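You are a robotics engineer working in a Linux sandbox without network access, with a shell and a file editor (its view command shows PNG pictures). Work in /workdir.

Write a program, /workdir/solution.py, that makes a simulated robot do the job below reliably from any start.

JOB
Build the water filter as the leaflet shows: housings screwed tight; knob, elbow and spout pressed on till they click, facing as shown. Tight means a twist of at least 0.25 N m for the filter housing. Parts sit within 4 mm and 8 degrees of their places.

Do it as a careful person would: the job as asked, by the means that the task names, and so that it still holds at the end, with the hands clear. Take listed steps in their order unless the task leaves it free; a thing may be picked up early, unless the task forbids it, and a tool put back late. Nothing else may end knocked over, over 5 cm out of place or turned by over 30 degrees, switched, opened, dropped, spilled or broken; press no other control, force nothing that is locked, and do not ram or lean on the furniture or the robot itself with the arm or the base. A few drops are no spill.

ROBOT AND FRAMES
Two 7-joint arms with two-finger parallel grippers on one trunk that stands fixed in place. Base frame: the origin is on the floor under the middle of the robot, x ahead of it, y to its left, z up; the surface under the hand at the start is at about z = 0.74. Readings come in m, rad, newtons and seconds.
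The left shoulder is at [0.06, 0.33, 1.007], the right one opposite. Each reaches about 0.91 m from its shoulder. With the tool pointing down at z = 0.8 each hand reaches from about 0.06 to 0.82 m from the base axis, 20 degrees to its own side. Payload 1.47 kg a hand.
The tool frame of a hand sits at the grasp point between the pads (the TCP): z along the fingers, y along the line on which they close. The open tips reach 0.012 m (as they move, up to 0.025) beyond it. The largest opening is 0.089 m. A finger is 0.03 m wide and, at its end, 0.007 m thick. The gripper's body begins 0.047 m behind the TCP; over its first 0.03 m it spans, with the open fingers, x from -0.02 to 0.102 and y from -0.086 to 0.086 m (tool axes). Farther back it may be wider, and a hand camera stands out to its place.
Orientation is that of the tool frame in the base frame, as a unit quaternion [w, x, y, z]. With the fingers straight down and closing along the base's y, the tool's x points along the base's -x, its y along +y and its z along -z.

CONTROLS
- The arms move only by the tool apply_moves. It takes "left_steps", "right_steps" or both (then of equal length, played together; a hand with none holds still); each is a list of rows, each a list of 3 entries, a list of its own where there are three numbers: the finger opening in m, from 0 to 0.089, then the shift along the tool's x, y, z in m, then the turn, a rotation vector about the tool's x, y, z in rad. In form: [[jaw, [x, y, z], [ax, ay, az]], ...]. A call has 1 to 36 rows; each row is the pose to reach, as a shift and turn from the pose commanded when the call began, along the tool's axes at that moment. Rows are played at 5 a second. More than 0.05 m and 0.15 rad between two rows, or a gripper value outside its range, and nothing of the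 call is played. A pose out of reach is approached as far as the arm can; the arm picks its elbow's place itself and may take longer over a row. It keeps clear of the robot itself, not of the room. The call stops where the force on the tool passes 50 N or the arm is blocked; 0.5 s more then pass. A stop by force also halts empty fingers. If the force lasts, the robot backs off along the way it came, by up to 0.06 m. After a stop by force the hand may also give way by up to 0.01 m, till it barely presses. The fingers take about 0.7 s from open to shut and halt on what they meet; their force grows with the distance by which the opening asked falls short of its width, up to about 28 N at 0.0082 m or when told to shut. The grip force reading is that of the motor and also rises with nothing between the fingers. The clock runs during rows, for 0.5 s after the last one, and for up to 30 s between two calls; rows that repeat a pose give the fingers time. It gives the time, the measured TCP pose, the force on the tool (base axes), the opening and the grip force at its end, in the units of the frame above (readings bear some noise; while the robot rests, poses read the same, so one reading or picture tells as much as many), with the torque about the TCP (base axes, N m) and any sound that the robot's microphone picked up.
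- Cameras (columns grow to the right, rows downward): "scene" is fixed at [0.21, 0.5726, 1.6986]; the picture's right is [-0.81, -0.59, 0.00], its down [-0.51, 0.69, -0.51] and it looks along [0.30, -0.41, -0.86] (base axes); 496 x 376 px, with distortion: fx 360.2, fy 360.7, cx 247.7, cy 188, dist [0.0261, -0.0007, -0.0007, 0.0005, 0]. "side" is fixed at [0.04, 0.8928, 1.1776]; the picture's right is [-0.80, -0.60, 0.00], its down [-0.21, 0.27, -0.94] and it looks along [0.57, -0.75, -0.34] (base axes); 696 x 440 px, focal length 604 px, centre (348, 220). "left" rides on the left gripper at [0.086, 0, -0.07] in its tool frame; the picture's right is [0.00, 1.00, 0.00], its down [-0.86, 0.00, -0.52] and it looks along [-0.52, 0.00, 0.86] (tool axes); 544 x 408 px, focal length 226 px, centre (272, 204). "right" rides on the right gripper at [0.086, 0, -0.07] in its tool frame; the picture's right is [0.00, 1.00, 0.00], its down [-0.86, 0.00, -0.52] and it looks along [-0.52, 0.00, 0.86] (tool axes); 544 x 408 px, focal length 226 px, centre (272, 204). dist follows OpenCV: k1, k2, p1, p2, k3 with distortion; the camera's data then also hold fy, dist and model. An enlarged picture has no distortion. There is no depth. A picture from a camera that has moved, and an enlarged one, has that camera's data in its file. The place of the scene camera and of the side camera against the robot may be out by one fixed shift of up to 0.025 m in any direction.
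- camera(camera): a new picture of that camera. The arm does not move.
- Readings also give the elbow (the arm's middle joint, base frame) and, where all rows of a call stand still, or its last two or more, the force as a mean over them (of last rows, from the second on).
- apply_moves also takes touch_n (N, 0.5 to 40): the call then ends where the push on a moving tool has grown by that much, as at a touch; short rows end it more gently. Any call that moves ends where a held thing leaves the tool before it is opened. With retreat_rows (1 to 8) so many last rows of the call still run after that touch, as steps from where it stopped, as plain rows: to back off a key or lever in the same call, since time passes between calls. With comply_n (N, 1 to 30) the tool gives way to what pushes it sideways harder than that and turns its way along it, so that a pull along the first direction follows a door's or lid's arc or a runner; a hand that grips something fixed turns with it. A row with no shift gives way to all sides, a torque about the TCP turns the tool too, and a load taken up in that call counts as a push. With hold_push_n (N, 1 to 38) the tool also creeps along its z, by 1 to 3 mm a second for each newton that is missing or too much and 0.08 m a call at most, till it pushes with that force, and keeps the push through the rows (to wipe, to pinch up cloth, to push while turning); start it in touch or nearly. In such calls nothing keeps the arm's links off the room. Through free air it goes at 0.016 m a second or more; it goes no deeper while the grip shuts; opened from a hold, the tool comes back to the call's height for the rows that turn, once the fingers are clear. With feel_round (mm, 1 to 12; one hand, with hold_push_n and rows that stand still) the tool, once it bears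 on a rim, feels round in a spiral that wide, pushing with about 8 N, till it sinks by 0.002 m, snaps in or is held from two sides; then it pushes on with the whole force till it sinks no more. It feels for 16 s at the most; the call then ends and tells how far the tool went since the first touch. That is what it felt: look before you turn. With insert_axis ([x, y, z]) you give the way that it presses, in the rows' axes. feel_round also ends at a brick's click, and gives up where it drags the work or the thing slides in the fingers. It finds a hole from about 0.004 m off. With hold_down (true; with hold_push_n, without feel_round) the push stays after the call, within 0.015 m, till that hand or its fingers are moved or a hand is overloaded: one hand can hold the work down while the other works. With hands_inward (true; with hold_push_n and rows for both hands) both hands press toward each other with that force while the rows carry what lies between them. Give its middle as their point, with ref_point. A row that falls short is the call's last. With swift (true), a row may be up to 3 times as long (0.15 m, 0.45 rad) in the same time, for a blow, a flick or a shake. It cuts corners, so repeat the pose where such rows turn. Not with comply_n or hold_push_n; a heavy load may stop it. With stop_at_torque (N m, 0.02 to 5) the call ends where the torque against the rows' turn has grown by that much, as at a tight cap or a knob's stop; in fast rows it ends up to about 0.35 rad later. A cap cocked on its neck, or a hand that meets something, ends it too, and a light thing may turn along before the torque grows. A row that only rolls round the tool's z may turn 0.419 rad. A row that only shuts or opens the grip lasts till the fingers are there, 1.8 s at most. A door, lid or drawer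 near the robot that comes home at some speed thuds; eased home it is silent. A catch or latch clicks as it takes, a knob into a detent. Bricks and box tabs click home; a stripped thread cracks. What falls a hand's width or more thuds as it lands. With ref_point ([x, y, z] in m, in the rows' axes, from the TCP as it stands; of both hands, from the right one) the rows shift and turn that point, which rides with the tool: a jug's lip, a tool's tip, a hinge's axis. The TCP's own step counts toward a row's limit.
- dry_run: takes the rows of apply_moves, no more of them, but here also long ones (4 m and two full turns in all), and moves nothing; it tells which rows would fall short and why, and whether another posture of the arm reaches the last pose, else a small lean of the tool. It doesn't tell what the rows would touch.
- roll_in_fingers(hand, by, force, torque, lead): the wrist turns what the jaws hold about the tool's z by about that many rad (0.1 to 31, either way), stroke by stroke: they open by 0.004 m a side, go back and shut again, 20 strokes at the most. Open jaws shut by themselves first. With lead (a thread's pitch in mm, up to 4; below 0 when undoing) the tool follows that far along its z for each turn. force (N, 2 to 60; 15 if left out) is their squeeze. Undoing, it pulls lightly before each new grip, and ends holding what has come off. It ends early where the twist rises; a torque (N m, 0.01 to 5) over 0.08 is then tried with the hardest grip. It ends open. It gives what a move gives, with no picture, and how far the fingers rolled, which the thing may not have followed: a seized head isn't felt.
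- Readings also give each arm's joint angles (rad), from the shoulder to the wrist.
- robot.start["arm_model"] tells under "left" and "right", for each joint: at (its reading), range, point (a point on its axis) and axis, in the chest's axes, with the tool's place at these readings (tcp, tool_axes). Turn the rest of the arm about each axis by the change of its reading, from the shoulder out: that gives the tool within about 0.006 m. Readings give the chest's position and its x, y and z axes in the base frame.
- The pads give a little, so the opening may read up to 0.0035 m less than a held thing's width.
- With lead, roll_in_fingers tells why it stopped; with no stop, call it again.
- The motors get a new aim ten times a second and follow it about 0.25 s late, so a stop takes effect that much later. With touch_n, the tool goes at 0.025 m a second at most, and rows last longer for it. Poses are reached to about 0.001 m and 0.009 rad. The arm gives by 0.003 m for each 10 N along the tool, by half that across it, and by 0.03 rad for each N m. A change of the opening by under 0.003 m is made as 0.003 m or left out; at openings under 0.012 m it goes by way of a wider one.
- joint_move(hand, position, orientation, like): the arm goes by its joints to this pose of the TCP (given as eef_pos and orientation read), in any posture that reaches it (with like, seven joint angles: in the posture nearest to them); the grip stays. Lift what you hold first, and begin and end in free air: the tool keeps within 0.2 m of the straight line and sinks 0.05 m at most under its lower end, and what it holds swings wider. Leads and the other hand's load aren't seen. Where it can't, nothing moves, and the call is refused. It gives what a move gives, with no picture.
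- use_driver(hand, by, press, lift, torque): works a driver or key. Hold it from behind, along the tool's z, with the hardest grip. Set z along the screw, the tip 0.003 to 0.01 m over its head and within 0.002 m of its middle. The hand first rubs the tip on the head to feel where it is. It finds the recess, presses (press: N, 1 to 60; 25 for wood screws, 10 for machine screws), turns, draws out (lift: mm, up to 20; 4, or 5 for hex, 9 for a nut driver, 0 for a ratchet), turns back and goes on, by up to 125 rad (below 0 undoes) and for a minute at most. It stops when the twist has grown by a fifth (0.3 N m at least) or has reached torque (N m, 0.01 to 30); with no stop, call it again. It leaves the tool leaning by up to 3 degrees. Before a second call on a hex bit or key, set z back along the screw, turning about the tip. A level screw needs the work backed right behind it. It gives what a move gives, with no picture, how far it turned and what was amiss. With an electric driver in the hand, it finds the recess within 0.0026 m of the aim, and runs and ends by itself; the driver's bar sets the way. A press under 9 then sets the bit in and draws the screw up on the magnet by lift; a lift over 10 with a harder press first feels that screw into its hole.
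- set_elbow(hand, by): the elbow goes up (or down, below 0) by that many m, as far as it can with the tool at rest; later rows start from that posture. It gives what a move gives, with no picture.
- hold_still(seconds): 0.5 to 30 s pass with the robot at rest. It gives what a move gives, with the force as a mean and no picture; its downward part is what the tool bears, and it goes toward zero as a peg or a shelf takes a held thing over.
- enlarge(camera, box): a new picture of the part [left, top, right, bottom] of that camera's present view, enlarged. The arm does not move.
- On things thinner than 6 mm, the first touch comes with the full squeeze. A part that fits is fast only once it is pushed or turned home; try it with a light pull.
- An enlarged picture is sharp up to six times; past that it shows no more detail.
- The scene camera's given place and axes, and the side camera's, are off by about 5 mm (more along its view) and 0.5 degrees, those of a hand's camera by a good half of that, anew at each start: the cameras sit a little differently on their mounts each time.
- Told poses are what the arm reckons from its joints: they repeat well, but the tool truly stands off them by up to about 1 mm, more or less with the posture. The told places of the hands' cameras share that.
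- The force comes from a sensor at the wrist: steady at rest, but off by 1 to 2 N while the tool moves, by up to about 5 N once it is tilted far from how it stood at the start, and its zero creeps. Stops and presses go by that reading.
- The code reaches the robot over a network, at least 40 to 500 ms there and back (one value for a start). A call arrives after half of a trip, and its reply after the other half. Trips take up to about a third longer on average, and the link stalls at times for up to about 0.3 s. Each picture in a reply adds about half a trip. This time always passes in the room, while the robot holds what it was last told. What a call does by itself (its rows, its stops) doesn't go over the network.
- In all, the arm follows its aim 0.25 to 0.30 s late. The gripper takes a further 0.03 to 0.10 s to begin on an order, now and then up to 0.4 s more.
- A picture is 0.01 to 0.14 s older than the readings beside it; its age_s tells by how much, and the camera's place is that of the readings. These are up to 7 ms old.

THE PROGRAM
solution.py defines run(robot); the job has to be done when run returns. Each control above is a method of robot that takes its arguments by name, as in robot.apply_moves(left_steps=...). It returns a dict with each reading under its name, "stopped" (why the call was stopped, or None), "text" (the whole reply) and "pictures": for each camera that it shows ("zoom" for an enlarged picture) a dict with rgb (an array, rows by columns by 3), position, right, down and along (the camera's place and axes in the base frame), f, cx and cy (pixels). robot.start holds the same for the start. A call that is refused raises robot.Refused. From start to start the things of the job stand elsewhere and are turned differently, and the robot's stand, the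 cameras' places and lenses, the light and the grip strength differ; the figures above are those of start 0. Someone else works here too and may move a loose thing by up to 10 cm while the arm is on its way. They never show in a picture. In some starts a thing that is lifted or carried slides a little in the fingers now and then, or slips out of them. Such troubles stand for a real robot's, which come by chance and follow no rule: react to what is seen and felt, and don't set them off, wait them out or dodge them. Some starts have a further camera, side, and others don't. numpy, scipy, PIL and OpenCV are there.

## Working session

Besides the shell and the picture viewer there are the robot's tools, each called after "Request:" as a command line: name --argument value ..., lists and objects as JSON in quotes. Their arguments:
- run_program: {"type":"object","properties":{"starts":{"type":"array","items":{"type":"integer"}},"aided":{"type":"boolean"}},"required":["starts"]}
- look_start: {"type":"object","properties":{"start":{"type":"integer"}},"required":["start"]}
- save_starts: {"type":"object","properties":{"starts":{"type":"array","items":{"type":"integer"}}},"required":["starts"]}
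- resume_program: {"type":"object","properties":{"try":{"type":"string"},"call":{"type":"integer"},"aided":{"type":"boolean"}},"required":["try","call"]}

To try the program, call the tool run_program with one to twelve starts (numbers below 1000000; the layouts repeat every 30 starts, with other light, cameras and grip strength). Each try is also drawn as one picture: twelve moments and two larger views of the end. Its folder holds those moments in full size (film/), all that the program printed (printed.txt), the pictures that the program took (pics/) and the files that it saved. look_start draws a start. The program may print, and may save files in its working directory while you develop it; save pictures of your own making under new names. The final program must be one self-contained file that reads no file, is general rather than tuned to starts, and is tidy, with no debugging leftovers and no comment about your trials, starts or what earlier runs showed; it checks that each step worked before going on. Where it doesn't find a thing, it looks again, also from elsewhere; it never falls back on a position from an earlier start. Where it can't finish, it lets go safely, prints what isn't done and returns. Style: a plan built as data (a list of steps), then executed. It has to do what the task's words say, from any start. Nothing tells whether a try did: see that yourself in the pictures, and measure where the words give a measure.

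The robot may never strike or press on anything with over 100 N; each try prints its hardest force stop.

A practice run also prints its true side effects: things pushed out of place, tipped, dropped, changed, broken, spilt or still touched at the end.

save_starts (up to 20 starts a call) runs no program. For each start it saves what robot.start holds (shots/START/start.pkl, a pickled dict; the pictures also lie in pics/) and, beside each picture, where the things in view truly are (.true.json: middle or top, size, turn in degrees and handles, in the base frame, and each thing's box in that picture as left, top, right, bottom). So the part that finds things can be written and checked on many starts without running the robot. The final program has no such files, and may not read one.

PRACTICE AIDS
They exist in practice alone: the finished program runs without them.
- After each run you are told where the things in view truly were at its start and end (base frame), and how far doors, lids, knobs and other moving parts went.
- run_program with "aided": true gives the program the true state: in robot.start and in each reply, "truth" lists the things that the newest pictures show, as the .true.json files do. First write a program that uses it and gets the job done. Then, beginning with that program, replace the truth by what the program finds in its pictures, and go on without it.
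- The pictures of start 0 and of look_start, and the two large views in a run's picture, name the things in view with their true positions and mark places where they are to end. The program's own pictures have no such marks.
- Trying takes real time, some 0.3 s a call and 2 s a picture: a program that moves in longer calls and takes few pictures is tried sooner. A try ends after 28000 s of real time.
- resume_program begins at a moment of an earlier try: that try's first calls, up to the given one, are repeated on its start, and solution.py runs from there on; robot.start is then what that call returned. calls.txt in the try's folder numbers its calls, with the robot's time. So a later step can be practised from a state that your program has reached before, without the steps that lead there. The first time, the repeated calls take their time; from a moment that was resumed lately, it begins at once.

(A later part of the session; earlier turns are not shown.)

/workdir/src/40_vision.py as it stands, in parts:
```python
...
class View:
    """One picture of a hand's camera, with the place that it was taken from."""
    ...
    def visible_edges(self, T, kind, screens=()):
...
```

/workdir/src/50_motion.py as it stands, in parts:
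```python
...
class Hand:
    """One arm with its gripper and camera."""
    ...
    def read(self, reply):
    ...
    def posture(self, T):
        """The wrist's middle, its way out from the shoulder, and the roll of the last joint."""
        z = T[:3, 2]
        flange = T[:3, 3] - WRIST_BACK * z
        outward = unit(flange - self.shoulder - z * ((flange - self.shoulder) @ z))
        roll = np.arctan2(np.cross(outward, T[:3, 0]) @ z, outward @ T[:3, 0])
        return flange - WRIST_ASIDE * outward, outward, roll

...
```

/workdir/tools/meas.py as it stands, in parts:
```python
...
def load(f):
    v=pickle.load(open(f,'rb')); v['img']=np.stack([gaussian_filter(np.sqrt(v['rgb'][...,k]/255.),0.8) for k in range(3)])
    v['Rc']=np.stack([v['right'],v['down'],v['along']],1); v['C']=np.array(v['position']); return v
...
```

Request:
run_program --starts '[1,2,3,4,5,6,7,8,9,10,11,12]' --aided true

```text
start 1: the program ran to its end; ended at 51 s after 32 calls; force stops 0; side effects: none; picture: runs/012_start1/film.png
truly, at the start (base frame, m): sealing ring middle [0.743, 0.065, 0.762], turned -91.0 degrees; white cartridge middle [0.347, 0.234, 0.777], turned -57.0 degrees; end plug middle [0.693, 0.209, 0.749], turned -163.0 degrees; sealing ring middle [0.742, -0.02, 0.762], turned -91.0 degrees; black cartridge middle [0.752, 0.295, 0.777], turned -139.0 degrees; end plug middle [0.633, 0.396, 0.749], turned -72.0 degrees; sealing ring middle [0.742, -0.105, 0.762], turned -91.0 degrees; blue cartridge middle [0.453, 0.379, 0.777], turned 69.0 degrees; end plug middle [0.608, 0.204, 0.749], turned 66.0 degrees; drip cup middle [0.534, 0.303, 0.75], turned -17.0 degrees; drip grate middle [0.526, 0.2, 0.747], turned -97.0 degrees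; filter housing middle [0.551, -0.514, 0.767], turned 179.0 degrees; filter housing middle [0.304, -0.363, 0.767], turned -90.0 degrees; filter housing middle [0.418, -0.343, 0.767], turned -81.0 degrees; tap knob middle [0.712, -0.227, 0.749], turned 21.0 degrees; inlet elbow middle [0.426, -0.076, 0.748], turned -66.0 degrees
truly, at the end (base frame, m): sealing ring middle [0.743, 0.065, 0.762], turned -91.0 degrees; white cartridge middle [0.347, 0.234, 0.777], turned -57.0 degrees; end plug middle [0.693, 0.209, 0.749], turned -163.0 degrees; sealing ring middle [0.742, -0.02, 0.762], turned -91.0 degrees; black cartridge middle [0.752, 0.295, 0.777], turned -139.0 degrees; end plug middle [0.633, 0.396, 0.749], turned -72.0 degrees; sealing ring middle [0.742, -0.105, 0.762], turned -91.0 degrees; blue cartridge middle [0.453, 0.379, 0.777], turned 69.0 degrees; end plug middle [0.608, 0.204, 0.749], turned 66.0 degrees; drip cup middle [0.534, 0.303, 0.75], turned -17.0 degrees; drip grate middle [0.526, 0.2, 0.747], turned -97.0 degrees; filter housing middle [0.551, -0.514, 0.767], turned 179.0 degrees; filter housing middle [0.304, -0.363, 0.767], turned -90.0 degrees; filter housing middle [0.418, -0.343, 0.767], turned -81.0 degrees; tap knob middle [0.712, -0.227, 0.749], turned 21.0 degrees; inlet elbow middle [0.426, -0.076, 0.748], turned -66.0 degrees

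start 2: the program ran to its end; ended at 47 s after 32 calls; force stops 0; side effects: none; picture: runs/012_start2/film.png
truly, at the start (base frame, m): sealing ring middle [0.755, 0.263, 0.762], turned -88.0 degrees; white cartridge middle [0.407, 0.552, 0.777], turned 6.0 degrees; end plug middle [0.422, 0.393, 0.749], turned -151.0 degrees; sealing ring middle [0.758, 0.178, 0.762], turned -88.0 degrees; black cartridge middle [0.707, 0.559, 0.777], turned 94.0 degrees; end plug middle [0.595, 0.372, 0.749], turned 98.0 degrees; sealing ring middle [0.761, 0.093, 0.762], turned -88.0 degrees; blue cartridge middle [0.538, 0.547, 0.777], turned -118.0 degrees; end plug middle [0.51, 0.473, 0.749], turned 147.0 degrees; drip cup middle [0.766, 0.416, 0.75], turned 75.0 degrees; drip grate middle [0.785, 0.534, 0.747], turned 150.0 degrees; filter housing middle [0.588, -0.098, 0.767], turned -91.0 degrees; filter housing middle [0.378, -0.124, 0.767], turned -69.0 degrees; filter housing middle [0.496, -0.107, 0.767], turned 108.0 degrees; tap knob middle [0.79, -0.085, 0.749], turned 24.0 degrees; inlet elbow middle [0.637, -0.278, 0.748], turned -79.0 degrees
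truly, at the end (base frame, m): sealing ring middle [0.755, 0.263, 0.762], turned -88.0 degrees; white cartridge middle [0.407, 0.552, 0.777], turned 6.0 degrees; end plug middle [0.422, 0.393, 0.749], turned -151.0 degrees; sealing ring middle [0.758, 0.178, 0.762], turned -88.0 degrees; black cartridge middle [0.707, 0.559, 0.777], turned 94.0 degrees; end plug middle [0.595, 0.372, 0.749], turned 98.0 degrees; sealing ring middle [0.761, 0.093, 0.762], turned -88.0 degrees; blue cartridge middle [0.538, 0.547, 0.777], turned -118.0 degrees; end plug middle [0.51, 0.473, 0.749], turned 147.0 degrees; drip cup middle [0.766, 0.416, 0.75], turned 75.0 degrees; drip grate middle [0.785, 0.534, 0.747], turned 150.0 degrees; filter housing middle [0.588, -0.098, 0.767], turned -91.0 degrees; filter housing middle [0.378, -0.124, 0.767], turned -69.0 degrees; filter housing middle [0.496, -0.107, 0.767], turned 108.0 degrees; tap knob middle [0.79, -0.085, 0.749], turned 24.0 degrees; inlet elbow middle [0.637, -0.278, 0.748], turned -79.0 degrees
short right (0.0, -0.1, 0.27) 1.104]
right hand out of reach, approached as far as the arm can: row 8 (row 8: the arm is stretched; short by 0.01 m and 0.14 rad)
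right joints allow a turn about the tool's z of: [3.316, -2.793]
chest position: [0.0002, 0.0001, 1.007]
chest axes: [[1.0, 0.0, 0.0], [0.0, 1.0, 0.0], [0.0, 0.0, 1.0]]

start 3: the program ran to its end; ended at 56 s after 32 calls; force stops 0; side effects: none; picture: runs/012_start3/film.png
truly, at the start (base frame, m): sealing ring middle [0.709, 0.132, 0.762], turned -88.0 degrees; white cartridge middle [0.538, 0.283, 0.777], turned 51.0 degrees; end plug middle [0.59, 0.4, 0.749], turned 114.0 degrees; sealing ring middle [0.712, 0.047, 0.762], turned -88.0 degrees; black cartridge middle [0.839, 0.448, 0.777], turned 147.0 degrees; end plug middle [0.477, 0.38, 0.749], turned -17.0 degrees; sealing ring middle [0.714, -0.038, 0.762], turned -88.0 degrees; blue cartridge middle [0.426, 0.031, 0.777], turned 86.0 degrees; end plug middle [0.548, 0.495, 0.749], turned -10.0 degrees; drip cup middle [0.699, 0.261, 0.75], turned 117.0 degrees; drip grate middle [0.703, 0.43, 0.747], turned -165.0 degrees; filter housing middle [0.463, -0.312, 0.767], turned 2.0 degrees; filter housing middle [0.461, -0.22, 0.767], turned -14.0 degrees; filter housing middle [0.624, -0.438, 0.767], turned 58.0 degrees; tap knob middle [0.335, -0.007, 0.749], turned 137.0 degrees; inlet elbow middle [0.692, -0.421, 0.748], turned 47.0 degrees
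truly, at the end (base frame, m): sealing ring middle [0.709, 0.132, 0.762], turned -88.0 degrees; white cartridge middle [0.538, 0.283, 0.777], turned 51.0 degrees; end plug middle [0.59, 0.4, 0.749], turned 114.0 degrees; sealing ring middle [0.712, 0.047, 0.762], turned -88.0 degrees; black cartridge middle [0.839, 0.448, 0.777], turned 147.0 degrees; end plug middle [0.477, 0.38, 0.749], turned -17.0 degrees; sealing ring middle [0.714, -0.038, 0.762], turned -88.0 degrees; blue cartridge middle [0.426, 0.031, 0.777], turned 86.0 degrees; end plug middle [0.548, 0.495, 0.749], turned -10.0 degrees; drip cup middle [0.699, 0.261, 0.75], turned 117.0 degrees; drip grate middle [0.703, 0.43, 0.747], turned -165.0 degrees; filter housing middle [0.463, -0.312, 0.767], turned 2.0 degrees; filter housing middle [0.461, -0.22, 0.767], turned -14.0 degrees; filter housing middle [0.624, -0.438, 0.767], turned 58.0 degrees; tap knob middle [0.335, -0.007, 0.749], turned 137.0 degrees; inlet elbow middle [0.692, -0.421, 0.748], turned 47.0 degrees

start 4: the program ran to its end; ended at 54 s after 32 calls; force stops 0; side effects: none; picture: runs/012_start4/film.png
truly, at the start (base frame, m): sealing ring middle [0.7, 0.034, 0.762], turned -90.0 degrees; white cartridge middle [0.773, 0.45, 0.777], turned -1.0 degrees; end plug middle [0.686, 0.26, 0.749], turned -145.0 degrees; sealing ring middle [0.7, -0.051, 0.762], turned -90.0 degrees; black cartridge middle [0.398, 0.341, 0.777], turned -147.0 degrees; end plug middle [0.644, 0.474, 0.749], turned 92.0 degrees; sealing ring middle [0.701, -0.136, 0.762], turned -90.0 degrees; blue cartridge middle [0.429, 0.071, 0.777], turned -6.0 degrees; end plug middle [0.745, 0.127, 0.749], turned 38.0 degrees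; drip cup middle [0.623, 0.329, 0.75], turned -10.0 degrees; drip grate middle [0.345, 0.09, 0.747], turned 135.0 degrees; filter housing middle [0.388, -0.232, 0.767], turned -114.0 degrees; filter housing middle [0.39, -0.061, 0.767], turned -67.0 degrees; filter housing middle [0.367, -0.401, 0.767], turned 142.0 degrees; tap knob middle [0.735, -0.217, 0.749], turned -75.0 degrees; inlet elbow middle [0.592, -0.285, 0.76], turned -168.0 degrees
truly, at the end (base frame, m): sealing ring middle [0.7, 0.034, 0.762], turned -90.0 degrees; white cartridge middle [0.773, 0.45, 0.777], turned -1.0 degrees; end plug middle [0.686, 0.26, 0.749], turned -145.0 degrees; sealing ring middle [0.7, -0.051, 0.762], turned -90.0 degrees; black cartridge middle [0.398, 0.341, 0.777], turned -147.0 degrees; end plug middle [0.644, 0.474, 0.749], turned 92.0 degrees; sealing ring middle [0.701, -0.136, 0.762], turned -90.0 degrees; blue cartridge middle [0.429, 0.071, 0.777], turned -6.0 degrees; end plug middle [0.745, 0.127, 0.749], turned 38.0 degrees; drip cup middle [0.623, 0.329, 0.75], turned -10.0 degrees; drip grate middle [0.345, 0.09, 0.747], turned 135.0 degrees; filter housing middle [0.388, -0.232, 0.767], turned -114.0 degrees; filter housing middle [0.39, -0.061, 0.767], turned -67.0 degrees; filter housing middle [0.367, -0.401, 0.767], turned 142.0 degrees; tap knob middle [0.735, -0.217, 0.749], turned -75.0 degrees; inlet elbow middle [0.592, -0.285, 0.76], turned -168.0 degrees

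start 5: the program ran to its end; ended at 47 s after 32 calls; force stops 0; side effects: none; picture: runs/012_start5/film.png
truly, at the start (base frame, m): sealing ring middle [0.702, 0.243, 0.762], turned -88.0 degrees; white cartridge middle [0.583, 0.525, 0.777], turned -120.0 degrees; end plug middle [0.62, 0.354, 0.749], turned -96.0 degrees; sealing ring middle [0.705, 0.158, 0.762], turned -88.0 degrees; black cartridge middle [0.556, 0.383, 0.777], turned -89.0 degrees; end plug middle [0.517, 0.45, 0.749], turned 178.0 degrees; sealing ring middle [0.709, 0.073, 0.762], turned -88.0 degrees; blue cartridge middle [0.819, 0.44, 0.777], turned -66.0 degrees; end plug middle [0.413, 0.238, 0.749], turned 82.0 degrees; drip cup middle [0.702, 0.403, 0.75], turned 106.0 degrees; drip grate middle [0.467, 0.371, 0.747], turned -21.0 degrees; filter housing middle [0.548, -0.166, 0.767], turned -30.0 degrees; filter housing middle [0.335, -0.146, 0.767], turned -48.0 degrees; filter housing middle [0.531, -0.331, 0.767], turned 148.0 degrees; tap knob middle [0.815, -0.172, 0.749], turned 48.0 degrees; inlet elbow middle [0.412, -0.325, 0.748], turned 47.0 degrees
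truly, at the end (base frame, m): sealing ring middle [0.702, 0.243, 0.762], turned -88.0 degrees; white cartridge middle [0.583, 0.525, 0.777], turned -120.0 degrees; end plug middle [0.62, 0.354, 0.749], turned -96.0 degrees; sealing ring middle [0.705, 0.158, 0.762], turned -88.0 degrees; black cartridge middle [0.556, 0.383, 0.777], turned -89.0 degrees; end plug middle [0.517, 0.45, 0.749], turned 178.0 degrees; sealing ring middle [0.709, 0.073, 0.762], turned -88.0 degrees; blue cartridge middle [0.819, 0.44, 0.777], turned -66.0 degrees; end plug middle [0.413, 0.238, 0.749], turned 82.0 degrees; drip cup middle [0.702, 0.403, 0.75], turned 106.0 degrees; drip grate middle [0.467, 0.371, 0.747], turned -21.0 degrees; filter housing middle [0.548, -0.166, 0.767], turned -30.0 degrees; filter housing middle [0.335, -0.146, 0.767], turned -48.0 degrees; filter housing middle [0.531, -0.331, 0.767], turned 148.0 degrees; tap knob middle [0.815, -0.172, 0.749], turned 48.0 degrees; inlet elbow middle [0.412, -0.325, 0.748], turned 47.0 degrees
short right (0.0, -0.1, 0.27) .097]
right hand out of reach, approached as far as the arm can: row 11 (row 11: the arm is stretched; short by 0.007 m and 0.122 rad)
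right joints allow a turn about the tool's z of: [3.84, -2.443]
chest position: [0.0002, -0.0, 1.007]
chest axes: [[1.0, 0.0, 0.0], [0.0, 1.0, 0.0], [0.0, 0.0, 1.0]]

start 6: the program ran to its end; ended at 43 s after 32 calls; force stops 0; side effects: none; picture: runs/012_start6/film.png
truly, at the start (base frame, m): sealing ring middle [0.721, 0.033, 0.762], turned -94.0 degrees; white cartridge middle [0.774, 0.197, 0.777], turned 152.0 degrees; end plug middle [0.387, 0.382, 0.749], turned -176.0 degrees; sealing ring middle [0.715, -0.052, 0.762], turned -94.0 degrees; black cartridge middle [0.636, 0.197, 0.777], turned -84.0 degrees; end plug middle [0.426, 0.089, 0.749], turned -163.0 degrees; sealing ring middle [0.709, -0.137, 0.762], turned -94.0 degrees; blue cartridge middle [0.56, 0.28, 0.777], turned 83.0 degrees; end plug middle [0.524, 0.22, 0.749], turned -64.0 degrees; drip cup middle [0.66, 0.317, 0.75], turned 152.0 degrees; drip grate middle [0.416, 0.252, 0.747], turned 106.0 degrees; filter housing middle [0.708, -0.496, 0.767], turned -98.0 degrees; filter housing middle [0.43, -0.032, 0.767], turned 10.0 degrees; filter housing middle [0.493, -0.357, 0.767], turned 110.0 degrees; tap knob middle [0.766, -0.363, 0.749], turned 14.0 degrees; inlet elbow middle [0.453, -0.269, 0.748], turned 85.0 degrees
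truly, at the end (base frame, m): sealing ring middle [0.721, 0.033, 0.762], turned -94.0 degrees; white cartridge middle [0.774, 0.197, 0.777], turned 152.0 degrees; end plug middle [0.387, 0.382, 0.749], turned -176.0 degrees; sealing ring middle [0.715, -0.052, 0.762], turned -94.0 degrees; black cartridge middle [0.636, 0.197, 0.777], turned -84.0 degrees; end plug middle [0.426, 0.089, 0.749], turned -163.0 degrees; sealing ring middle [0.709, -0.137, 0.762], turned -94.0 degrees; blue cartridge middle [0.56, 0.28, 0.777], turned 83.0 degrees; end plug middle [0.524, 0.22, 0.749], turned -64.0 degrees; drip cup middle [0.66, 0.317, 0.75], turned 152.0 degrees; drip grate middle [0.416, 0.252, 0.747], turned 106.0 degrees; filter housing middle [0.708, -0.496, 0.767], turned -98.0 degrees; filter housing middle [0.43, -0.032, 0.767], turned 10.0 degrees; filter housing middle [0.493, -0.357, 0.767], turned 110.0 degrees; tap knob middle [0.766, -0.363, 0.749], turned 14.0 degrees; inlet elbow middle [0.453, -0.269, 0.748], turned 85.0 degrees

start 7: the program ran to its end; ended at 44 s after 32 calls; force stops 0; side effects: none; picture: runs/012_start7/film.png
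truly, at the start (base frame, m): sealing ring middle [0.703, 0.096, 0.762], turned -91.0 degrees; white cartridge middle [0.515, 0.325, 0.777], turned 95.0 degrees; end plug middle [0.714, 0.206, 0.749], turned -9.0 degrees; sealing ring middle [0.701, 0.011, 0.762], turned -91.0 degrees; black cartridge middle [0.544, 0.499, 0.777], turned -115.0 degrees; end plug middle [0.623, 0.497, 0.749], turned 150.0 degrees; sealing ring middle [0.699, -0.074, 0.762], turned -91.0 degrees; blue cartridge middle [0.344, 0.293, 0.777], turned 37.0 degrees; end plug middle [0.548, 0.403, 0.749], turned 125.0 degrees; drip cup middle [0.606, 0.326, 0.75], turned -96.0 degrees; drip grate middle [0.381, 0.162, 0.747], turned 2.0 degrees; filter housing middle [0.313, -0.262, 0.767], turned -127.0 degrees; filter housing middle [0.506, -0.201, 0.767], turned -67.0 degrees; filter housing middle [0.4, -0.442, 0.767], turned 17.0 degrees; tap knob middle [0.817, -0.194, 0.749], turned -128.0 degrees; inlet elbow middle [0.692, -0.201, 0.76], turned 72.0 degrees
truly, at the end (base frame, m): sealing ring middle [0.703, 0.096, 0.762], turned -91.0 degrees; white cartridge middle [0.515, 0.325, 0.777], turned 95.0 degrees; end plug middle [0.714, 0.206, 0.749], turned -9.0 degrees; sealing ring middle [0.701, 0.011, 0.762], turned -91.0 degrees; black cartridge middle [0.544, 0.499, 0.777], turned -115.0 degrees; end plug middle [0.623, 0.497, 0.749], turned 150.0 degrees; sealing ring middle [0.699, -0.074, 0.762], turned -91.0 degrees; blue cartridge middle [0.344, 0.293, 0.777], turned 37.0 degrees; end plug middle [0.548, 0.403, 0.749], turned 125.0 degrees; drip cup middle [0.606, 0.326, 0.75], turned -96.0 degrees; drip grate middle [0.381, 0.162, 0.747], turned 2.0 degrees;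 filter housing middle [0.313, -0.262, 0.767], turned -127.0 degrees; filter housing middle [0.506, -0.201, 0.767], turned -67.0 degrees; filter housing middle [0.4, -0.442, 0.767], turned 17.0 degrees; tap knob middle [0.817, -0.194, 0.749], turned -128.0 degrees; inlet elbow middle [0.692, -0.201, 0.76], turned 72.0 degrees

start 8: the program ran to its end; ended at 54 s after 32 calls; force stops 0; side effects: none; picture: runs/012_start8/film.png
truly, at the start (base frame, m): sealing ring middle [0.723, 0.14, 0.762], turned -91.0 degrees; white cartridge middle [0.596, 0.389, 0.777], turned -75.0 degrees; end plug middle [0.765, 0.432, 0.749], turned 90.0 degrees; sealing ring middle [0.721, 0.055, 0.762], turned -91.0 degrees; black cartridge middle [0.369, 0.389, 0.777], turned -177.0 degrees; end plug middle [0.807, 0.35, 0.749], turned -21.0 degrees; sealing ring middle [0.719, -0.03, 0.762], turned -91.0 degrees; blue cartridge middle [0.386, 0.153, 0.777], turned 14.0 degrees; end plug middle [0.548, 0.459, 0.749], turned -127.0 degrees; drip cup middle [0.701, 0.268, 0.75], turned 94.0 degrees; drip grate middle [0.696, 0.348, 0.747], turned 4.0 degrees; filter housing middle [0.32, -0.264, 0.767], turned 129.0 degrees; filter housing middle [0.476, -0.286, 0.789], turned -77.0 degrees; filter housing middle [0.393, -0.386, 0.767], turned -31.0 degrees; tap knob middle [0.523, -0.181, 0.749], turned -102.0 degrees; inlet elbow middle [0.421, -0.127, 0.748], turned 60.0 degrees
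truly, at the end (base frame, m): sealing ring middle [0.723, 0.14, 0.762], turned -91.0 degrees; white cartridge middle [0.596, 0.389, 0.777], turned -75.0 degrees; end plug middle [0.765, 0.432, 0.749], turned 90.0 degrees; sealing ring middle [0.721, 0.055, 0.762], turned -91.0 degrees; black cartridge middle [0.369, 0.389, 0.777], turned -177.0 degrees; end plug middle [0.807, 0.35, 0.749], turned -21.0 degrees; sealing ring middle [0.719, -0.03, 0.762], turned -91.0 degrees; blue cartridge middle [0.386, 0.153, 0.777], turned 14.0 degrees; end plug middle [0.548, 0.459, 0.749], turned -127.0 degrees; drip cup middle [0.701, 0.268, 0.75], turned 94.0 degrees; drip grate middle [0.696, 0.348, 0.747], turned 4.0 degrees; filter housing middle [0.32, -0.264, 0.767], turned 129.0 degrees; filter housing middle [0.476, -0.286, 0.789], turned -77.0 degrees; filter housing middle [0.393, -0.386, 0.767], turned -31.0 degrees; tap knob middle [0.523, -0.181, 0.749], turned -102.0 degrees; inlet elbow middle [0.421, -0.127, 0.748], turned 60.0 degrees

start 9: the program ran to its end; ended at 53 s after 32 calls; force stops 0; side effects: none; picture: runs/012_start9/film.png
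truly, at the start (base frame, m): sealing ring middle [0.722, 0.273, 0.762], turned -90.0 degrees; white cartridge middle [0.736, 0.498, 0.777], turned 92.0 degrees; end plug middle [0.433, 0.469, 0.749], turned 167.0 degrees; sealing ring middle [0.722, 0.188, 0.762], turned -90.0 degrees; black cartridge middle [0.502, 0.568, 0.777], turned -149.0 degrees; end plug middle [0.517, 0.411, 0.749], turned 72.0 degrees; sealing ring middle [0.722, 0.103, 0.762], turned -90.0 degrees; blue cartridge middle [0.841, 0.48, 0.777], turned 100.0 degrees; end plug middle [0.589, 0.394, 0.749], turned -106.0 degrees; drip cup middle [0.658, 0.47, 0.75], turned -132.0 degrees; drip grate middle [0.626, 0.553, 0.747], turned 89.0 degrees; filter housing middle [0.498, -0.121, 0.767], turned 174.0 degrees; filter housing middle [0.514, -0.294, 0.767], turned 30.0 degrees; filter housing middle [0.804, -0.165, 0.767], turned -110.0 degrees; tap knob middle [0.691, -0.31, 0.749], turned -75.0 degrees; inlet elbow middle [0.53, -0.19, 0.748], turned -86.0 degrees
truly, at the end (base frame, m): sealing ring middle [0.722, 0.273, 0.762], turned -90.0 degrees; white cartridge middle [0.736, 0.498, 0.777], turned 92.0 degrees; end plug middle [0.433, 0.469, 0.749], turned 167.0 degrees; sealing ring middle [0.722, 0.188, 0.762], turned -90.0 degrees; black cartridge middle [0.502, 0.568, 0.777], turned -149.0 degrees; end plug middle [0.517, 0.411, 0.749], turned 72.0 degrees; sealing ring middle [0.722, 0.103, 0.762], turned -90.0 degrees; blue cartridge middle [0.841, 0.48, 0.777], turned 100.0 degrees; end plug middle [0.589, 0.394, 0.749], turned -106.0 degrees; drip cup middle [0.658, 0.47, 0.75], turned -132.0 degrees; drip grate middle [0.626, 0.553, 0.747], turned 89.0 degrees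; filter housing middle [0.498, -0.121, 0.767], turned 174.0 degrees; filter housing middle [0.514, -0.294, 0.767], turned 30.0 degrees; filter housing middle [0.804, -0.165, 0.767], turned -110.0 degrees; tap knob middle [0.691, -0.31, 0.749], turned -75.0 degrees; inlet elbow middle [0.53, -0.19, 0.748], turned -86.0 degrees
short right (0.0, -0.1, 0.27) 1.095]
right hand out of reach, approached as far as the arm can: row 9 (row 9: the arm is stretched; short by 0.009 m and 0.14 rad)
right joints allow a turn about the tool's z of: [3.665, -2.443]
chest position: [-0.0, -0.0001, 1.007]
chest axes: [[1.0, 0.0, 0.0], [0.0, 1.0, 0.0], [0.0, 0.0, 1.0]]

start 10: the program ran to its end; ended at 43 s after 32 calls; force stops 0; side effects: none; picture: runs/012_start10/film.png
truly, at the start (base frame, m): sealing ring middle [0.706, 0.045, 0.762], turned -87.0 degrees; white cartridge middle [0.467, 0.395, 0.777], turned -137.0 degrees; end plug middle [0.389, 0.087, 0.749], turned 44.0 degrees; sealing ring middle [0.709, -0.04, 0.762], turned -87.0 degrees; black cartridge middle [0.643, 0.167, 0.777], turned 76.0 degrees; end plug middle [0.509, 0.162, 0.749], turned -130.0 degrees; sealing ring middle [0.713, -0.125, 0.762], turned -87.0 degrees; blue cartridge middle [0.729, 0.14, 0.777], turned -33.0 degrees; end plug middle [0.433, 0.194, 0.749], turned -117.0 degrees; drip cup middle [0.739, 0.357, 0.75], turned -150.0 degrees; drip grate middle [0.642, 0.367, 0.747], turned 92.0 degrees; filter housing middle [0.445, -0.311, 0.767], turned -3.0 degrees; filter housing middle [0.508, -0.404, 0.767], turned 179.0 degrees; filter housing middle [0.504, -0.521, 0.767], turned -156.0 degrees; tap knob middle [0.703, -0.204, 0.749], turned -142.0 degrees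; inlet elbow middle [0.632, -0.273, 0.76], turned 59.0 degrees
truly, at the end (base frame, m): sealing ring middle [0.706, 0.045, 0.762], turned -87.0 degrees; white cartridge middle [0.467, 0.395, 0.777], turned -137.0 degrees; end plug middle [0.389, 0.087, 0.749], turned 44.0 degrees; sealing ring middle [0.709, -0.04, 0.762], turned -87.0 degrees; black cartridge middle [0.643, 0.167, 0.777], turned 76.0 degrees; end plug middle [0.509, 0.162, 0.749], turned -130.0 degrees; sealing ring middle [0.713, -0.125, 0.762], turned -87.0 degrees; blue cartridge middle [0.729, 0.14, 0.777], turned -33.0 degrees; end plug middle [0.433, 0.194, 0.749], turned -117.0 degrees; drip cup middle [0.739, 0.357, 0.75], turned -150.0 degrees; drip grate middle [0.642, 0.367, 0.747], turned 92.0 degrees; filter housing middle [0.445, -0.311, 0.767], turned -3.0 degrees; filter housing middle [0.508, -0.404, 0.767], turned 179.0 degrees; filter housing middle [0.504, -0.521, 0.767], turned -156.0 degrees; tap knob middle [0.703, -0.204, 0.749], turned -142.0 degrees; inlet elbow middle [0.632, -0.273, 0.76], turned 59.0 degrees

start 11: the program ran to its end; ended at 43 s after 32 calls; force stops 0; side effects: none; picture: runs/012_start11/film.png
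truly, at the start (base frame, m): sealing ring middle [0.704, 0.147, 0.762], turned -79.0 degrees; white cartridge middle [0.558, 0.538, 0.777], turned 168.0 degrees; end plug middle [0.743, 0.349, 0.749], turned -159.0 degrees; sealing ring middle [0.719, 0.063, 0.762], turned -79.0 degrees; black cartridge middle [0.668, 0.469, 0.777], turned 77.0 degrees; end plug middle [0.392, 0.239, 0.749], turned 85.0 degrees; sealing ring middle [0.735, -0.02, 0.762], turned -79.0 degrees; blue cartridge middle [0.518, 0.366, 0.777], turned -77.0 degrees; end plug middle [0.382, 0.45, 0.749], turned 86.0 degrees; drip cup middle [0.655, 0.314, 0.75], turned 162.0 degrees; drip grate middle [0.808, 0.446, 0.747], turned 12.0 degrees; filter housing middle [0.398, 0.01, 0.767], turned -6.0 degrees; filter housing middle [0.396, -0.175, 0.767], turned 157.0 degrees; filter housing middle [0.503, -0.416, 0.767], turned 94.0 degrees; tap knob middle [0.606, -0.288, 0.749], turned 48.0 degrees; inlet elbow middle [0.538, -0.097, 0.748], turned -65.0 degrees
truly, at the end (base frame, m): sealing ring middle [0.704, 0.147, 0.762], turned -79.0 degrees; white cartridge middle [0.558, 0.538, 0.777], turned 168.0 degrees; end plug middle [0.743, 0.349, 0.749], turned -159.0 degrees; sealing ring middle [0.719, 0.063, 0.762], turned -79.0 degrees; black cartridge middle [0.668, 0.469, 0.777], turned 77.0 degrees; end plug middle [0.392, 0.239, 0.749], turned 85.0 degrees; sealing ring middle [0.735, -0.02, 0.762], turned -79.0 degrees; blue cartridge middle [0.518, 0.366, 0.777], turned -77.0 degrees; end plug middle [0.382, 0.45, 0.749], turned 86.0 degrees; drip cup middle [0.655, 0.314, 0.75], turned 162.0 degrees; drip grate middle [0.808, 0.446, 0.747], turned 12.0 degrees; filter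 housing middle [0.398, 0.01, 0.767], turned -6.0 degrees; filter housing middle [0.396, -0.175, 0.767], turned 157.0 degrees; filter housing middle [0.503, -0.416, 0.767], turned 94.0 degrees; tap knob middle [0.606, -0.288, 0.749], turned 48.0 degrees; inlet elbow middle [0.538, -0.097, 0.748], turned -65.0 degrees

start 12: the program ran to its end; ended at 39 s after 32 calls; force stops 0; side effects: none; picture: runs/012_start12/film.png
truly, at the start (base frame, m): sealing ring middle [0.698, 0.032, 0.762], turned -86.0 degrees; white cartridge middle [0.367, -0.017, 0.777], turned 119.0 degrees; end plug middle [0.843, 0.154, 0.749], turned -108.0 degrees; sealing ring middle [0.703, -0.052, 0.762], turned -86.0 degrees; black cartridge middle [0.374, 0.394, 0.777], turned -13.0 degrees; end plug middle [0.524, 0.388, 0.749], turned -144.0 degrees; sealing ring middle [0.709, -0.137, 0.762], turned -86.0 degrees; blue cartridge middle [0.345, 0.132, 0.777], turned 2.0 degrees; end plug middle [0.548, 0.313, 0.749], turned 169.0 degrees; drip cup middle [0.537, 0.173, 0.75], turned 57.0 degrees; drip grate middle [0.643, 0.278, 0.747], turned 34.0 degrees; filter housing middle [0.388, -0.201, 0.767], turned -168.0 degrees; filter housing middle [0.683, -0.571, 0.767], turned -169.0 degrees; filter housing middle [0.448, -0.313, 0.767], turned 158.0 degrees; tap knob middle [0.491, -0.491, 0.749], turned -13.0 degrees; inlet elbow middle [0.702, -0.457, 0.748], turned 96.0 degrees
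truly, at the end (base frame, m): sealing ring middle [0.698, 0.032, 0.762], turned -86.0 degrees; white cartridge middle [0.367, -0.017, 0.777], turned 119.0 degrees; end plug middle [0.843, 0.154, 0.749], turned -108.0 degrees; sealing ring middle [0.703, -0.052, 0.762], turned -86.0 degrees; black cartridge middle [0.374, 0.394, 0.777], turned -13.0 degrees; end plug middle [0.524, 0.388, 0.749], turned -144.0 degrees; sealing ring middle [0.709, -0.137, 0.762], turned -86.0 degrees; blue cartridge middle [0.345, 0.132, 0.777], turned 2.0 degrees; end plug middle [0.548, 0.313, 0.749], turned 169.0 degrees; drip cup middle [0.537, 0.173, 0.75], turned 57.0 degrees; drip grate middle [0.643, 0.278, 0.747], turned 34.0 degrees; filter housing middle [0.388, -0.201, 0.767], turned -168.0 degrees; filter housing middle [0.683, -0.571, 0.767], turned -169.0 degrees; filter housing middle [0.448, -0.313, 0.767], turned 158.0 degrees; tap knob middle [0.491, -0.491, 0.749], turned -13.0 degrees; inlet elbow middle [0.702, -0.457, 0.748], turned 96.0 degrees
short right (0.56, 0.2, 1.2) ch, approached as far as the arm can: row 6 (row 6: joint 7 at its end (1 is at the shoulder); short by 0.004 m and 0.07 rad)
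right joints allow a turn about the tool's z of: [0.0, -6.283]
chest position: [0.0001, 0.0001, 1.0069]
chest axes: [[1.0, 0.0001, 0.0], [-0.0001, 1.0, 0.0], [0.0, 0.0, 1.0]]
short right (0.7, 0.4, 1.16)  of reach, approached as far as the arm can: row 1 (row 1: joint 7 at its end (1 is at the shoulder); short by 0.011 m and 0.14 rad)
right joints allow a turn about the tool's z of: [0.0, -6.283]
chest position: [0.0001, 0.0001, 1.0069]
chest axes: [[1.0, 0.0, 0.0], [0.0, 1.0, 0.0], [0.0, 0.0, 1.0]]
short right (0.47, 0.42, 1.16) proached as far as the arm can: row 1 (row 1: joint 7 at its end (1 is at the shoulder); short by 0.009 m and 0.122 rad)
right joints allow a turn about the tool's z of: [0.0, -6.109]
chest position: [0.0002, -0.0, 1.0069]
chest axes: [[1.0, 0.0, -0.0001], [0.0, 1.0, 0.0001], [0.0001, -0.0001, 1.0]]
short right (-0.02, 0.02, 0.29)  of reach, approached as far as the arm can: row 1 (row 1: joint 7 at its end (1 is at the shoulder); short by 0.015 m and 0.14 rad)
right joints allow a turn about the tool's z of: [0.0, -6.109]
chest position: [0.0001, 0.0001, 1.0069]
chest axes: [[1.0, 0.0, 0.0], [0.0, 1.0, 0.0], [0.0, 0.0, 1.0]]
short right (0.0, -0.1, 0.27) of reach, approached as far as the arm can: row 1 (row 1: joint 7 at its end (1 is at the shoulder); short by 0.046 m and 0.105 rad)
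right joints allow a turn about the tool's z of: [0.0, -6.109]
chest position: [0.0001, 0.0001, 1.0069]
chest axes: [[1.0, 0.0, 0.0], [0.0, 1.0, 0.0], [0.0, 0.0, 1.0]]
```

```bash
cd /workdir; python3 -c "
import pickle,numpy as np
np.set_printoptions(precision=3,suppress=True,linewidth=200)
for s in range(20):
    d=pickle.load(open(f'shots/{s}/start.pkl','rb'))
    print(s,d['left_joint angles'],d['right_joint angles'],d['left_eef_pos'],d['right_eef_pos'],d['right_orientation'])
    if s in (0,):
        print(d.keys())
        for side in ('left','right'):
          for k,v in d['arm_model'][side].items(): print(side,k,v)
"; grep -n "allow" -r runs/012_start12/calls.txt | head -3; head -c 1500 runs/012_start12/calls.txt
```

```text
0 [0.632, -0.461, -0.286, 2.215, -0.129, 1.372, -2.745] [1.4, -0.565, -0.815, 2.11, -0.403, 1.45, -2.421] [0.3978, 0.2356, 1.0527] [0.4155, -0.204, 1.057] [0.0, 0.0, 1.0, 0.0]
dict_keys(['stopped', 'text', 'time', 'left_eef_pos', 'left_orientation', 'left_wrist_force', 'left_wrist_torque', 'left_grip_width', 'left_gripper_force', 'left_joint angles', 'left_elbow', 'right_eef_pos', 'right_orientation', 'right_wrist_force', 'right_wrist_torque', 'right_grip_width', 'right_gripper_force', 'right_joint angles', 'right_elbow', 'chest position', 'chest axes', 'pictures', 'arm_model'])
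left at [0.63111, -0.45989, -0.28693, 2.215, -0.12846, 1.37096, -2.74558]
left range [[-3.05433, 3.05433], [-2.02458, 2.05949], [-3.05433, 3.05433], [-0.05236, 3.15905], [-3.05433, 3.05433], [-1.65806, 3.10669], [-3.05433, 3.05433]]
left point [[0.06, 0.33, 0.0], [0.06, 0.33, 0.0], [-0.045, 0.4067, 0.2625], [0.0002, 0.3921, 0.2849], [0.3275, 0.2652, 0.2926], [0.3275, 0.2652, 0.2926], [0.3977, 0.2357, 0.1956]]
left axis [[0.0, 0.0, -1.0], [0.59, 0.8074, 0.0], [0.3584, -0.2619, -0.8961], [0.3611, 0.924, -0.1256], [-0.9036, 0.38, 0.1976], [0.3876, 0.9218, 0.0], [-0.0008, 0.0003, 1.0]]
left slides [False, False, False, False, False, False, False]
left tcp [0.3978, 0.2357, 0.0458]
left tool_axes [[-1.0, 0.002, -0.0008], [0.002, 1.0, -0.0003], [0.0008, -0.0003, -1.0]]
right at [1.39993, -0.56479, -0.81455, 2.11045, -0.40317, 1.45107, -2.42095]
right range [[-3.05433, 3.05433], [-2.02458, 2.05949], [-3.05433, 3.05433], [-0.05236, 3.15905], [-3.05433, 3.05433], [-1.65806, 3.10669], [-3.05433, 3.05433]]
right point [[0.06, -0.33, 0.0], [0.06, -0.33, 0.0], [0.0333, -0.4845, 0.2475], [0.0761, -0.461, 0.2668], [0.3582, -0.254, 0.2968], [0.3582, -0.254, 0.2968], [0.4153, -0.2038, 0.1998]]
right axis [[0.0, 0.0, 1.0], [-0.9854, 0.1701, 0.0], [-0.091, -0.5274, 0.8447], [-0.5717, 0.7223, 0.3893], [0.7463, 0.6549, -0.119], [-0.6596, 0.7517, -0.0002], [0.0005, 0.0001, -1.0]]
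right slides [False, False, False, False, False, False, False]
right tcp [0.4154, -0.2038, 0.05]
right tool_axes [[-1.0, 0.0004, -0.0005], [0.0004, 1.0, 0.0001], [0.0005, 0.0001, -1.0]]
1 [0.691, -0.211, -0.234, 2.142, -0.052, 1.206, -2.66] [1.445, -0.403, -0.901, 2.175, -0.33, 1.241, -2.445] [0.4364, 0.1542, 1.0075] [0.4321, -0.167, 1.0017] [0.001, 0.0, 1.0, 0.0]
2 [1.773, -0.463, -1.492, 1.927, -0.482, 1.285, -2.707] [0.508, -0.094, 0.016, 1.899, 0.002, 1.337, -2.618] [0.5369, 0.297, 0.9946] [0.4508, -0.1035, 1.0524] [0.0, 0.001, 1.0, 0.0]
3 [0.695, -0.185, -0.225, 2.142, -0.044, 1.18, -2.653] [1.431, -0.457, -0.876, 2.162, -0.358, 1.3, -2.433] [0.439, 0.1458, 0.9988] [0.4268, -0.1777, 1.0166] [-0.001, 0.001, 1.0, 0.001]
4 [1.121, -0.506, -0.442, 2.091, -0.209, 1.517, -2.402] [-0.887, 0.536, 1.262, 1.606, -0.518, 1.384, -2.707] [0.3593, 0.1575, 1.0964] [0.6037, -0.2809, 1.0068] [0.0, 0.0, 1.0, 0.0]
5 [1.115, -0.421, -0.611, 2.053, -0.239, 1.445, -2.566] [0.932, -0.166, -0.421, 2.042, -0.072, 1.255, -2.602] [0.4179, 0.1989, 1.0768] [0.4441, -0.1301, 1.0232] [-0.001, 0.0, 1.0, 0.0]
6 [0.693, -0.264, -0.25, 2.068, -0.066, 1.328, -2.674] [1.452, -0.368, -0.902, 2.157, -0.304, 1.234, -2.456] [0.4308, 0.1691, 1.0495] [0.4345, -0.1592, 1.0018] [0.0, 0.0, 1.0, 0.0]
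7 [1.583, -0.503, -1.171, 2.108, -0.483, 1.276, -2.531] [-0.588, 0.387, 0.897, 1.616, -0.312, 1.288, -2.78] [0.4786, 0.2385, 0.9945] [0.6067, -0.2466, 0.9945] [0.0, 0.001, 1.0, 0.0]
8 [0.621, -0.162, -0.311, 2.142, -0.054, 1.155, -2.805] [1.405, -0.531, -0.855, 2.189, -0.403, 1.339, -2.421] [0.4695, 0.2072, 0.99] [0.4195, -0.1954, 1.0209] [0.0, 0.0, 1.0, 0.0]
9 [0.611, -0.487, -0.279, 2.164, -0.131, 1.449, -2.763] [1.457, -0.318, -0.916, 2.164, -0.271, 1.187, -2.471] [0.3914, 0.2471, 1.0772] [0.4381, -0.1502, 0.9898] [0.0, 0.001, 1.0, 0.0]
10 [0.684, -0.253, -0.248, 2.168, -0.065, 1.22, -2.677] [1.405, -0.557, -0.817, 2.098, -0.398, 1.454, -2.424] [0.4308, 0.1691, 1.012] [0.4166, -0.2022, 1.0599] [0.001, 0.0, 1.0, 0.001]
11 [1.466, -0.59, -1.086, 2.164, -0.534, 1.318, -2.532] [0.864, -0.291, -0.199, 1.965, -0.058, 1.463, -2.463] [0.4626, 0.2674, 0.9964] [0.3788, -0.1001, 1.0953] [0.0, 0.0, 1.0, 0.0]
12 [0.428, 0.049, 0.195, 1.845, -0.01, 1.248, -2.515] [-1.133, -0.681, 0.881, 2.192, 0.511, 1.442, 2.695] [0.4605, 0.0443, 1.0152] [0.4283, -0.3192, 1.0324] [0.0, 0.0, 1.0, -0.001]
13 [0.639, -0.431, -0.281, 2.18, -0.117, 1.379, -2.737] [0.819, -0.157, -0.309, 1.983, -0.047, 1.309, -2.613] [0.4033, 0.227, 1.0582] [0.445, -0.1274, 1.0434] [-0.001, 0.003, 1.0, 0.001]
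14 [1.326, -0.579, -1.009, 2.215, -0.503, 1.299, -2.594] [1.084, -0.197, -0.572, 2.105, -0.113, 1.206, -2.581] [0.4519, 0.2847, 0.9939] [0.4414, -0.1378, 1.0065] [0.0, 0.0, 1.0, 0.0]
15 [1.278, -0.895, -0.916, 2.25, -0.67, 1.552, -2.531] [0.478, -0.056, 0.072, 1.876, 0.003, 1.323, -2.594] [0.4107, 0.3412, 1.0209] [0.4544, -0.0878, 1.046] [0.0, 0.0, 1.0, -0.001]
16 [1.335, -0.377, -0.813, 2.18, -0.286, 1.241, -2.489] [0.567, -0.108, -0.054, 2.005, -0.007, 1.244, -2.627] [0.4299, 0.1708, 1.0054] [0.4492, -0.1124, 1.0209] [0.0, 0.0, 1.0, 0.0]
17 [1.473, -0.668, -0.819, 2.059, -0.471, 1.576, -2.368] [1.07, -0.208, -0.541, 1.962, -0.108, 1.36, -2.58] [0.4071, 0.22, 1.0838] [0.4422, -0.137, 1.0601] [0.001, 0.0, 1.0, 0.0]
18 [1.363, -0.326, -0.972, 2.091, -0.283, 1.25, -2.635] [0.241, -0.045, 0.028, 2.026, 0.002, 1.161, -2.871] [0.4709, 0.2154, 1.0108] [0.5035, -0.2072, 0.9896] [0.0, 0.001, 1.0, 0.0]
19 [1.264, -0.442, -0.716, 2.037, -0.286, 1.452, -2.508] [1.141, -0.454, -0.674, 2.224, -0.288, 1.292, -2.539] [0.4212, 0.1918, 1.0752] [0.4156, -0.2046, 1.0195] [0.001, 0.001, 1.0, 0.001]
1 1.7 s apply_moves
2 1.8 s enlarge
3 5.0 s apply_moves
4 5.1 s enlarge
5 9.1 s apply_moves
6 9.2 s enlarge
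7 11.8 s apply_moves
8 11.9 s enlarge
9 15.7 s apply_moves
10 15.9 s enlarge
11 19.2 s apply_moves
12 19.3 s enlarge
13 22.7 s apply_moves
14 22.9 s enlarge
15 25.8 s apply_moves
16 25.9 s enlarge
17 27.1 s apply_moves
18 27.2 s enlarge
19 29.4 s apply_moves
20 29.6 s enlarge
21 30.6 s apply_moves
22 30.7 s enlarge
23 31.7 s apply_moves
24 31.8 s enlarge
25 32.8 s apply_moves
26 32.9 s enlarge
27 33.8 s apply_moves
28 34.0 s enlarge
29 35.9 s apply_moves
30 36.0 s enlarge
31 39.2 s apply_moves
32 39.3 s enlarge
```

```bash
cd /workdir
cat > tools/lib.py <<'E'
import sys, os, glob, pickle, time, json
os.environ['OMP_NUM_THREADS']='1'; os.environ['OPENBLAS_NUM_THREADS']='1'
src=''.join(open(f).read() for f in sorted(glob.glob('/workdir/src/*.py')))
exec(compile(src,'src','exec'))
np.set_printoptions(precision=4, suppress=True, linewidth=200)
class FakeRobot:
    def __init__(s,n): s.start=pickle.load(open(f'/workdir/shots/{n%30}/start.pkl','rb'))
def load_view(path,hands):
    d=pickle.load(open(path,'rb')); h=hands[d['side']]; h.opening=d['opening']
    v=View(h,d['pic']); v.saved=d; return v
def load_run(dirn,n):
    r=FakeRobot(n); hands={s:Hand(r,s) for s in ('left','right')}
    return hands,[load_view(f,hands) for f in sorted(glob.glob(dirn+'/v*.pkl'))]
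def survey_dir(n): return '/workdir/runs/%s_start%d'%('011' if n==0 else '012',n)
def bgr(v): return cv2.cvtColor((v.rgb*255).astype('u1'),cv2.COLOR_RGB2BGR)
def draw(v,things,scale=1,img=None,col=(0,255,0),screens=()):
    if img is None: img=cv2.resize(bgr(v),None,fx=scale,fy=scale,interpolation=cv2.INTER_CUBIC)
    for kind,T in things:
        m=v.visible_edges(T,kind,screens)
        for p in m.pixels: cv2.circle(img,(int(round(((p[0]+.5)*scale-.5)*16)),int(round(((p[1]+.5)*scale-.5)*16))),int(16*0.8),col,-1,cv2.LINE_AA,4)
    return img
def montage(imgs,cols,path,scale=1):
    h=max(i.shape[0] for i in imgs); w=max(i.shape[1] for i in imgs); rows=(len(imgs)+cols-1)//cols
    out=np.zeros((rows*h,cols*w,3),'u1')
    for k,i in enumerate(imgs): out[k//cols*h:k//cols*h+i.shape[0],k%cols*w:k%cols*w+i.shape[1]]=i
    cv2.imwrite(path,cv2.resize(out,None,fx=scale,fy=scale,interpolation=cv2.INTER_AREA))
E
cat > /tmp/a.py <<'E'
exec(open('/workdir/tools/lib.py').read())
for n in range(20):
    r=FakeRobot(n)
    print(n,[(round(Hand(r,s).posture(Hand(r,s).pose)[2],2),r.start[s+'_joint angles'][6]) for s in ('left','right')])
H,V=load_run(survey_dir(3),3)
print([(v.size,round(v.focal)) for v in V])
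montage([bgr(v) for v in V[:4]+V[8:12]],4,'/tmp/m.png',0.7)
E
python3 /tmp/a.py
```

```text
0 [(np.float64(2.87), -2.745), (np.float64(-2.8), -2.421)]
1 [(np.float64(2.7), -2.66), (np.float64(-2.73), -2.445)]
2 [(np.float64(3.07), -2.707), (np.float64(-2.61), -2.618)]
3 [(np.float64(2.69), -2.653), (np.float64(-2.75), -2.433)]
4 [(np.float64(2.62), -2.402), (np.float64(-3.05), -2.707)]
5 [(np.float64(2.79), -2.566), (np.float64(-2.66), -2.602)]
6 [(np.float64(2.73), -2.674), (np.float64(-2.71), -2.456)]
7 [(np.float64(2.93), -2.531), (np.float64(-2.99), -2.78)]
8 [(np.float64(2.85), -2.805), (np.float64(-2.78), -2.421)]
9 [(np.float64(2.9), -2.763), (np.float64(-2.7), -2.471)]
10 [(np.float64(2.73), -2.677), (np.float64(-2.8), -2.424)]
11 [(np.float64(2.99), -2.532), (np.float64(-2.52), -2.463)]
12 [(np.float64(2.52), -2.515), (np.float64(-3.11), 2.695)]
13 [(np.float64(2.85), -2.737), (np.float64(-2.65), -2.613)]
14 [(np.float64(3.03), -2.594), (np.float64(-2.68), -2.581)]
15 [(np.float64(-3.11), -2.531), (np.float64(-2.59), -2.594)]
16 [(np.float64(2.74), -2.489), (np.float64(-2.63), -2.627)]
17 [(np.float64(2.83), -2.368), (np.float64(-2.67), -2.58)]
18 [(np.float64(2.87), -2.635), (np.float64(-2.87), -2.871)]
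19 [(np.float64(2.78), -2.508), (np.float64(-2.8), -2.539)]
[(array([544, 408]), 317), (array([544, 408]), 317), (array([544, 408]), 317), (array([544, 408]), 317), (array([544, 408]), 376), (array([544, 408]), 376), (array([544, 408]), 376), (array([544, 408]), 616), (array([544, 408]), 317), (array([544, 408]), 317), (array([544, 408]), 317), (array([544, 408]), 317), (array([544, 408]), 376), (array([544, 408]), 376), (array([544, 408]), 376), (array([544, 408]), 616)]
```

View /tmp/m.png

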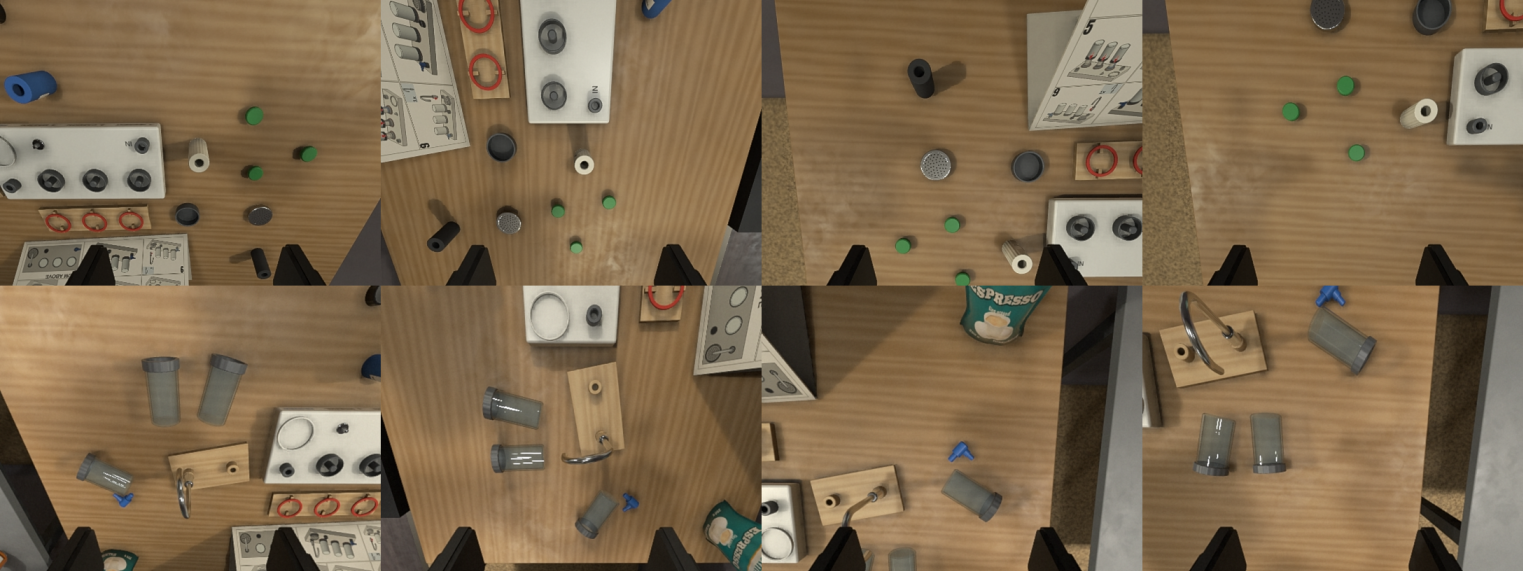

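```bash
cd /workdir; cat > /tmp/a.py <<'E'
exec(open('/workdir/tools/lib.py').read())
im=[]
for n in range(12):
    H,V=load_run(survey_dir(n),n)
    im+= [bgr(V[1]),bgr(V[9])]
montage(im,6,'/tmp/m.png',0.58)
E
python3 /tmp/a.py
```

```text
(no output)
```

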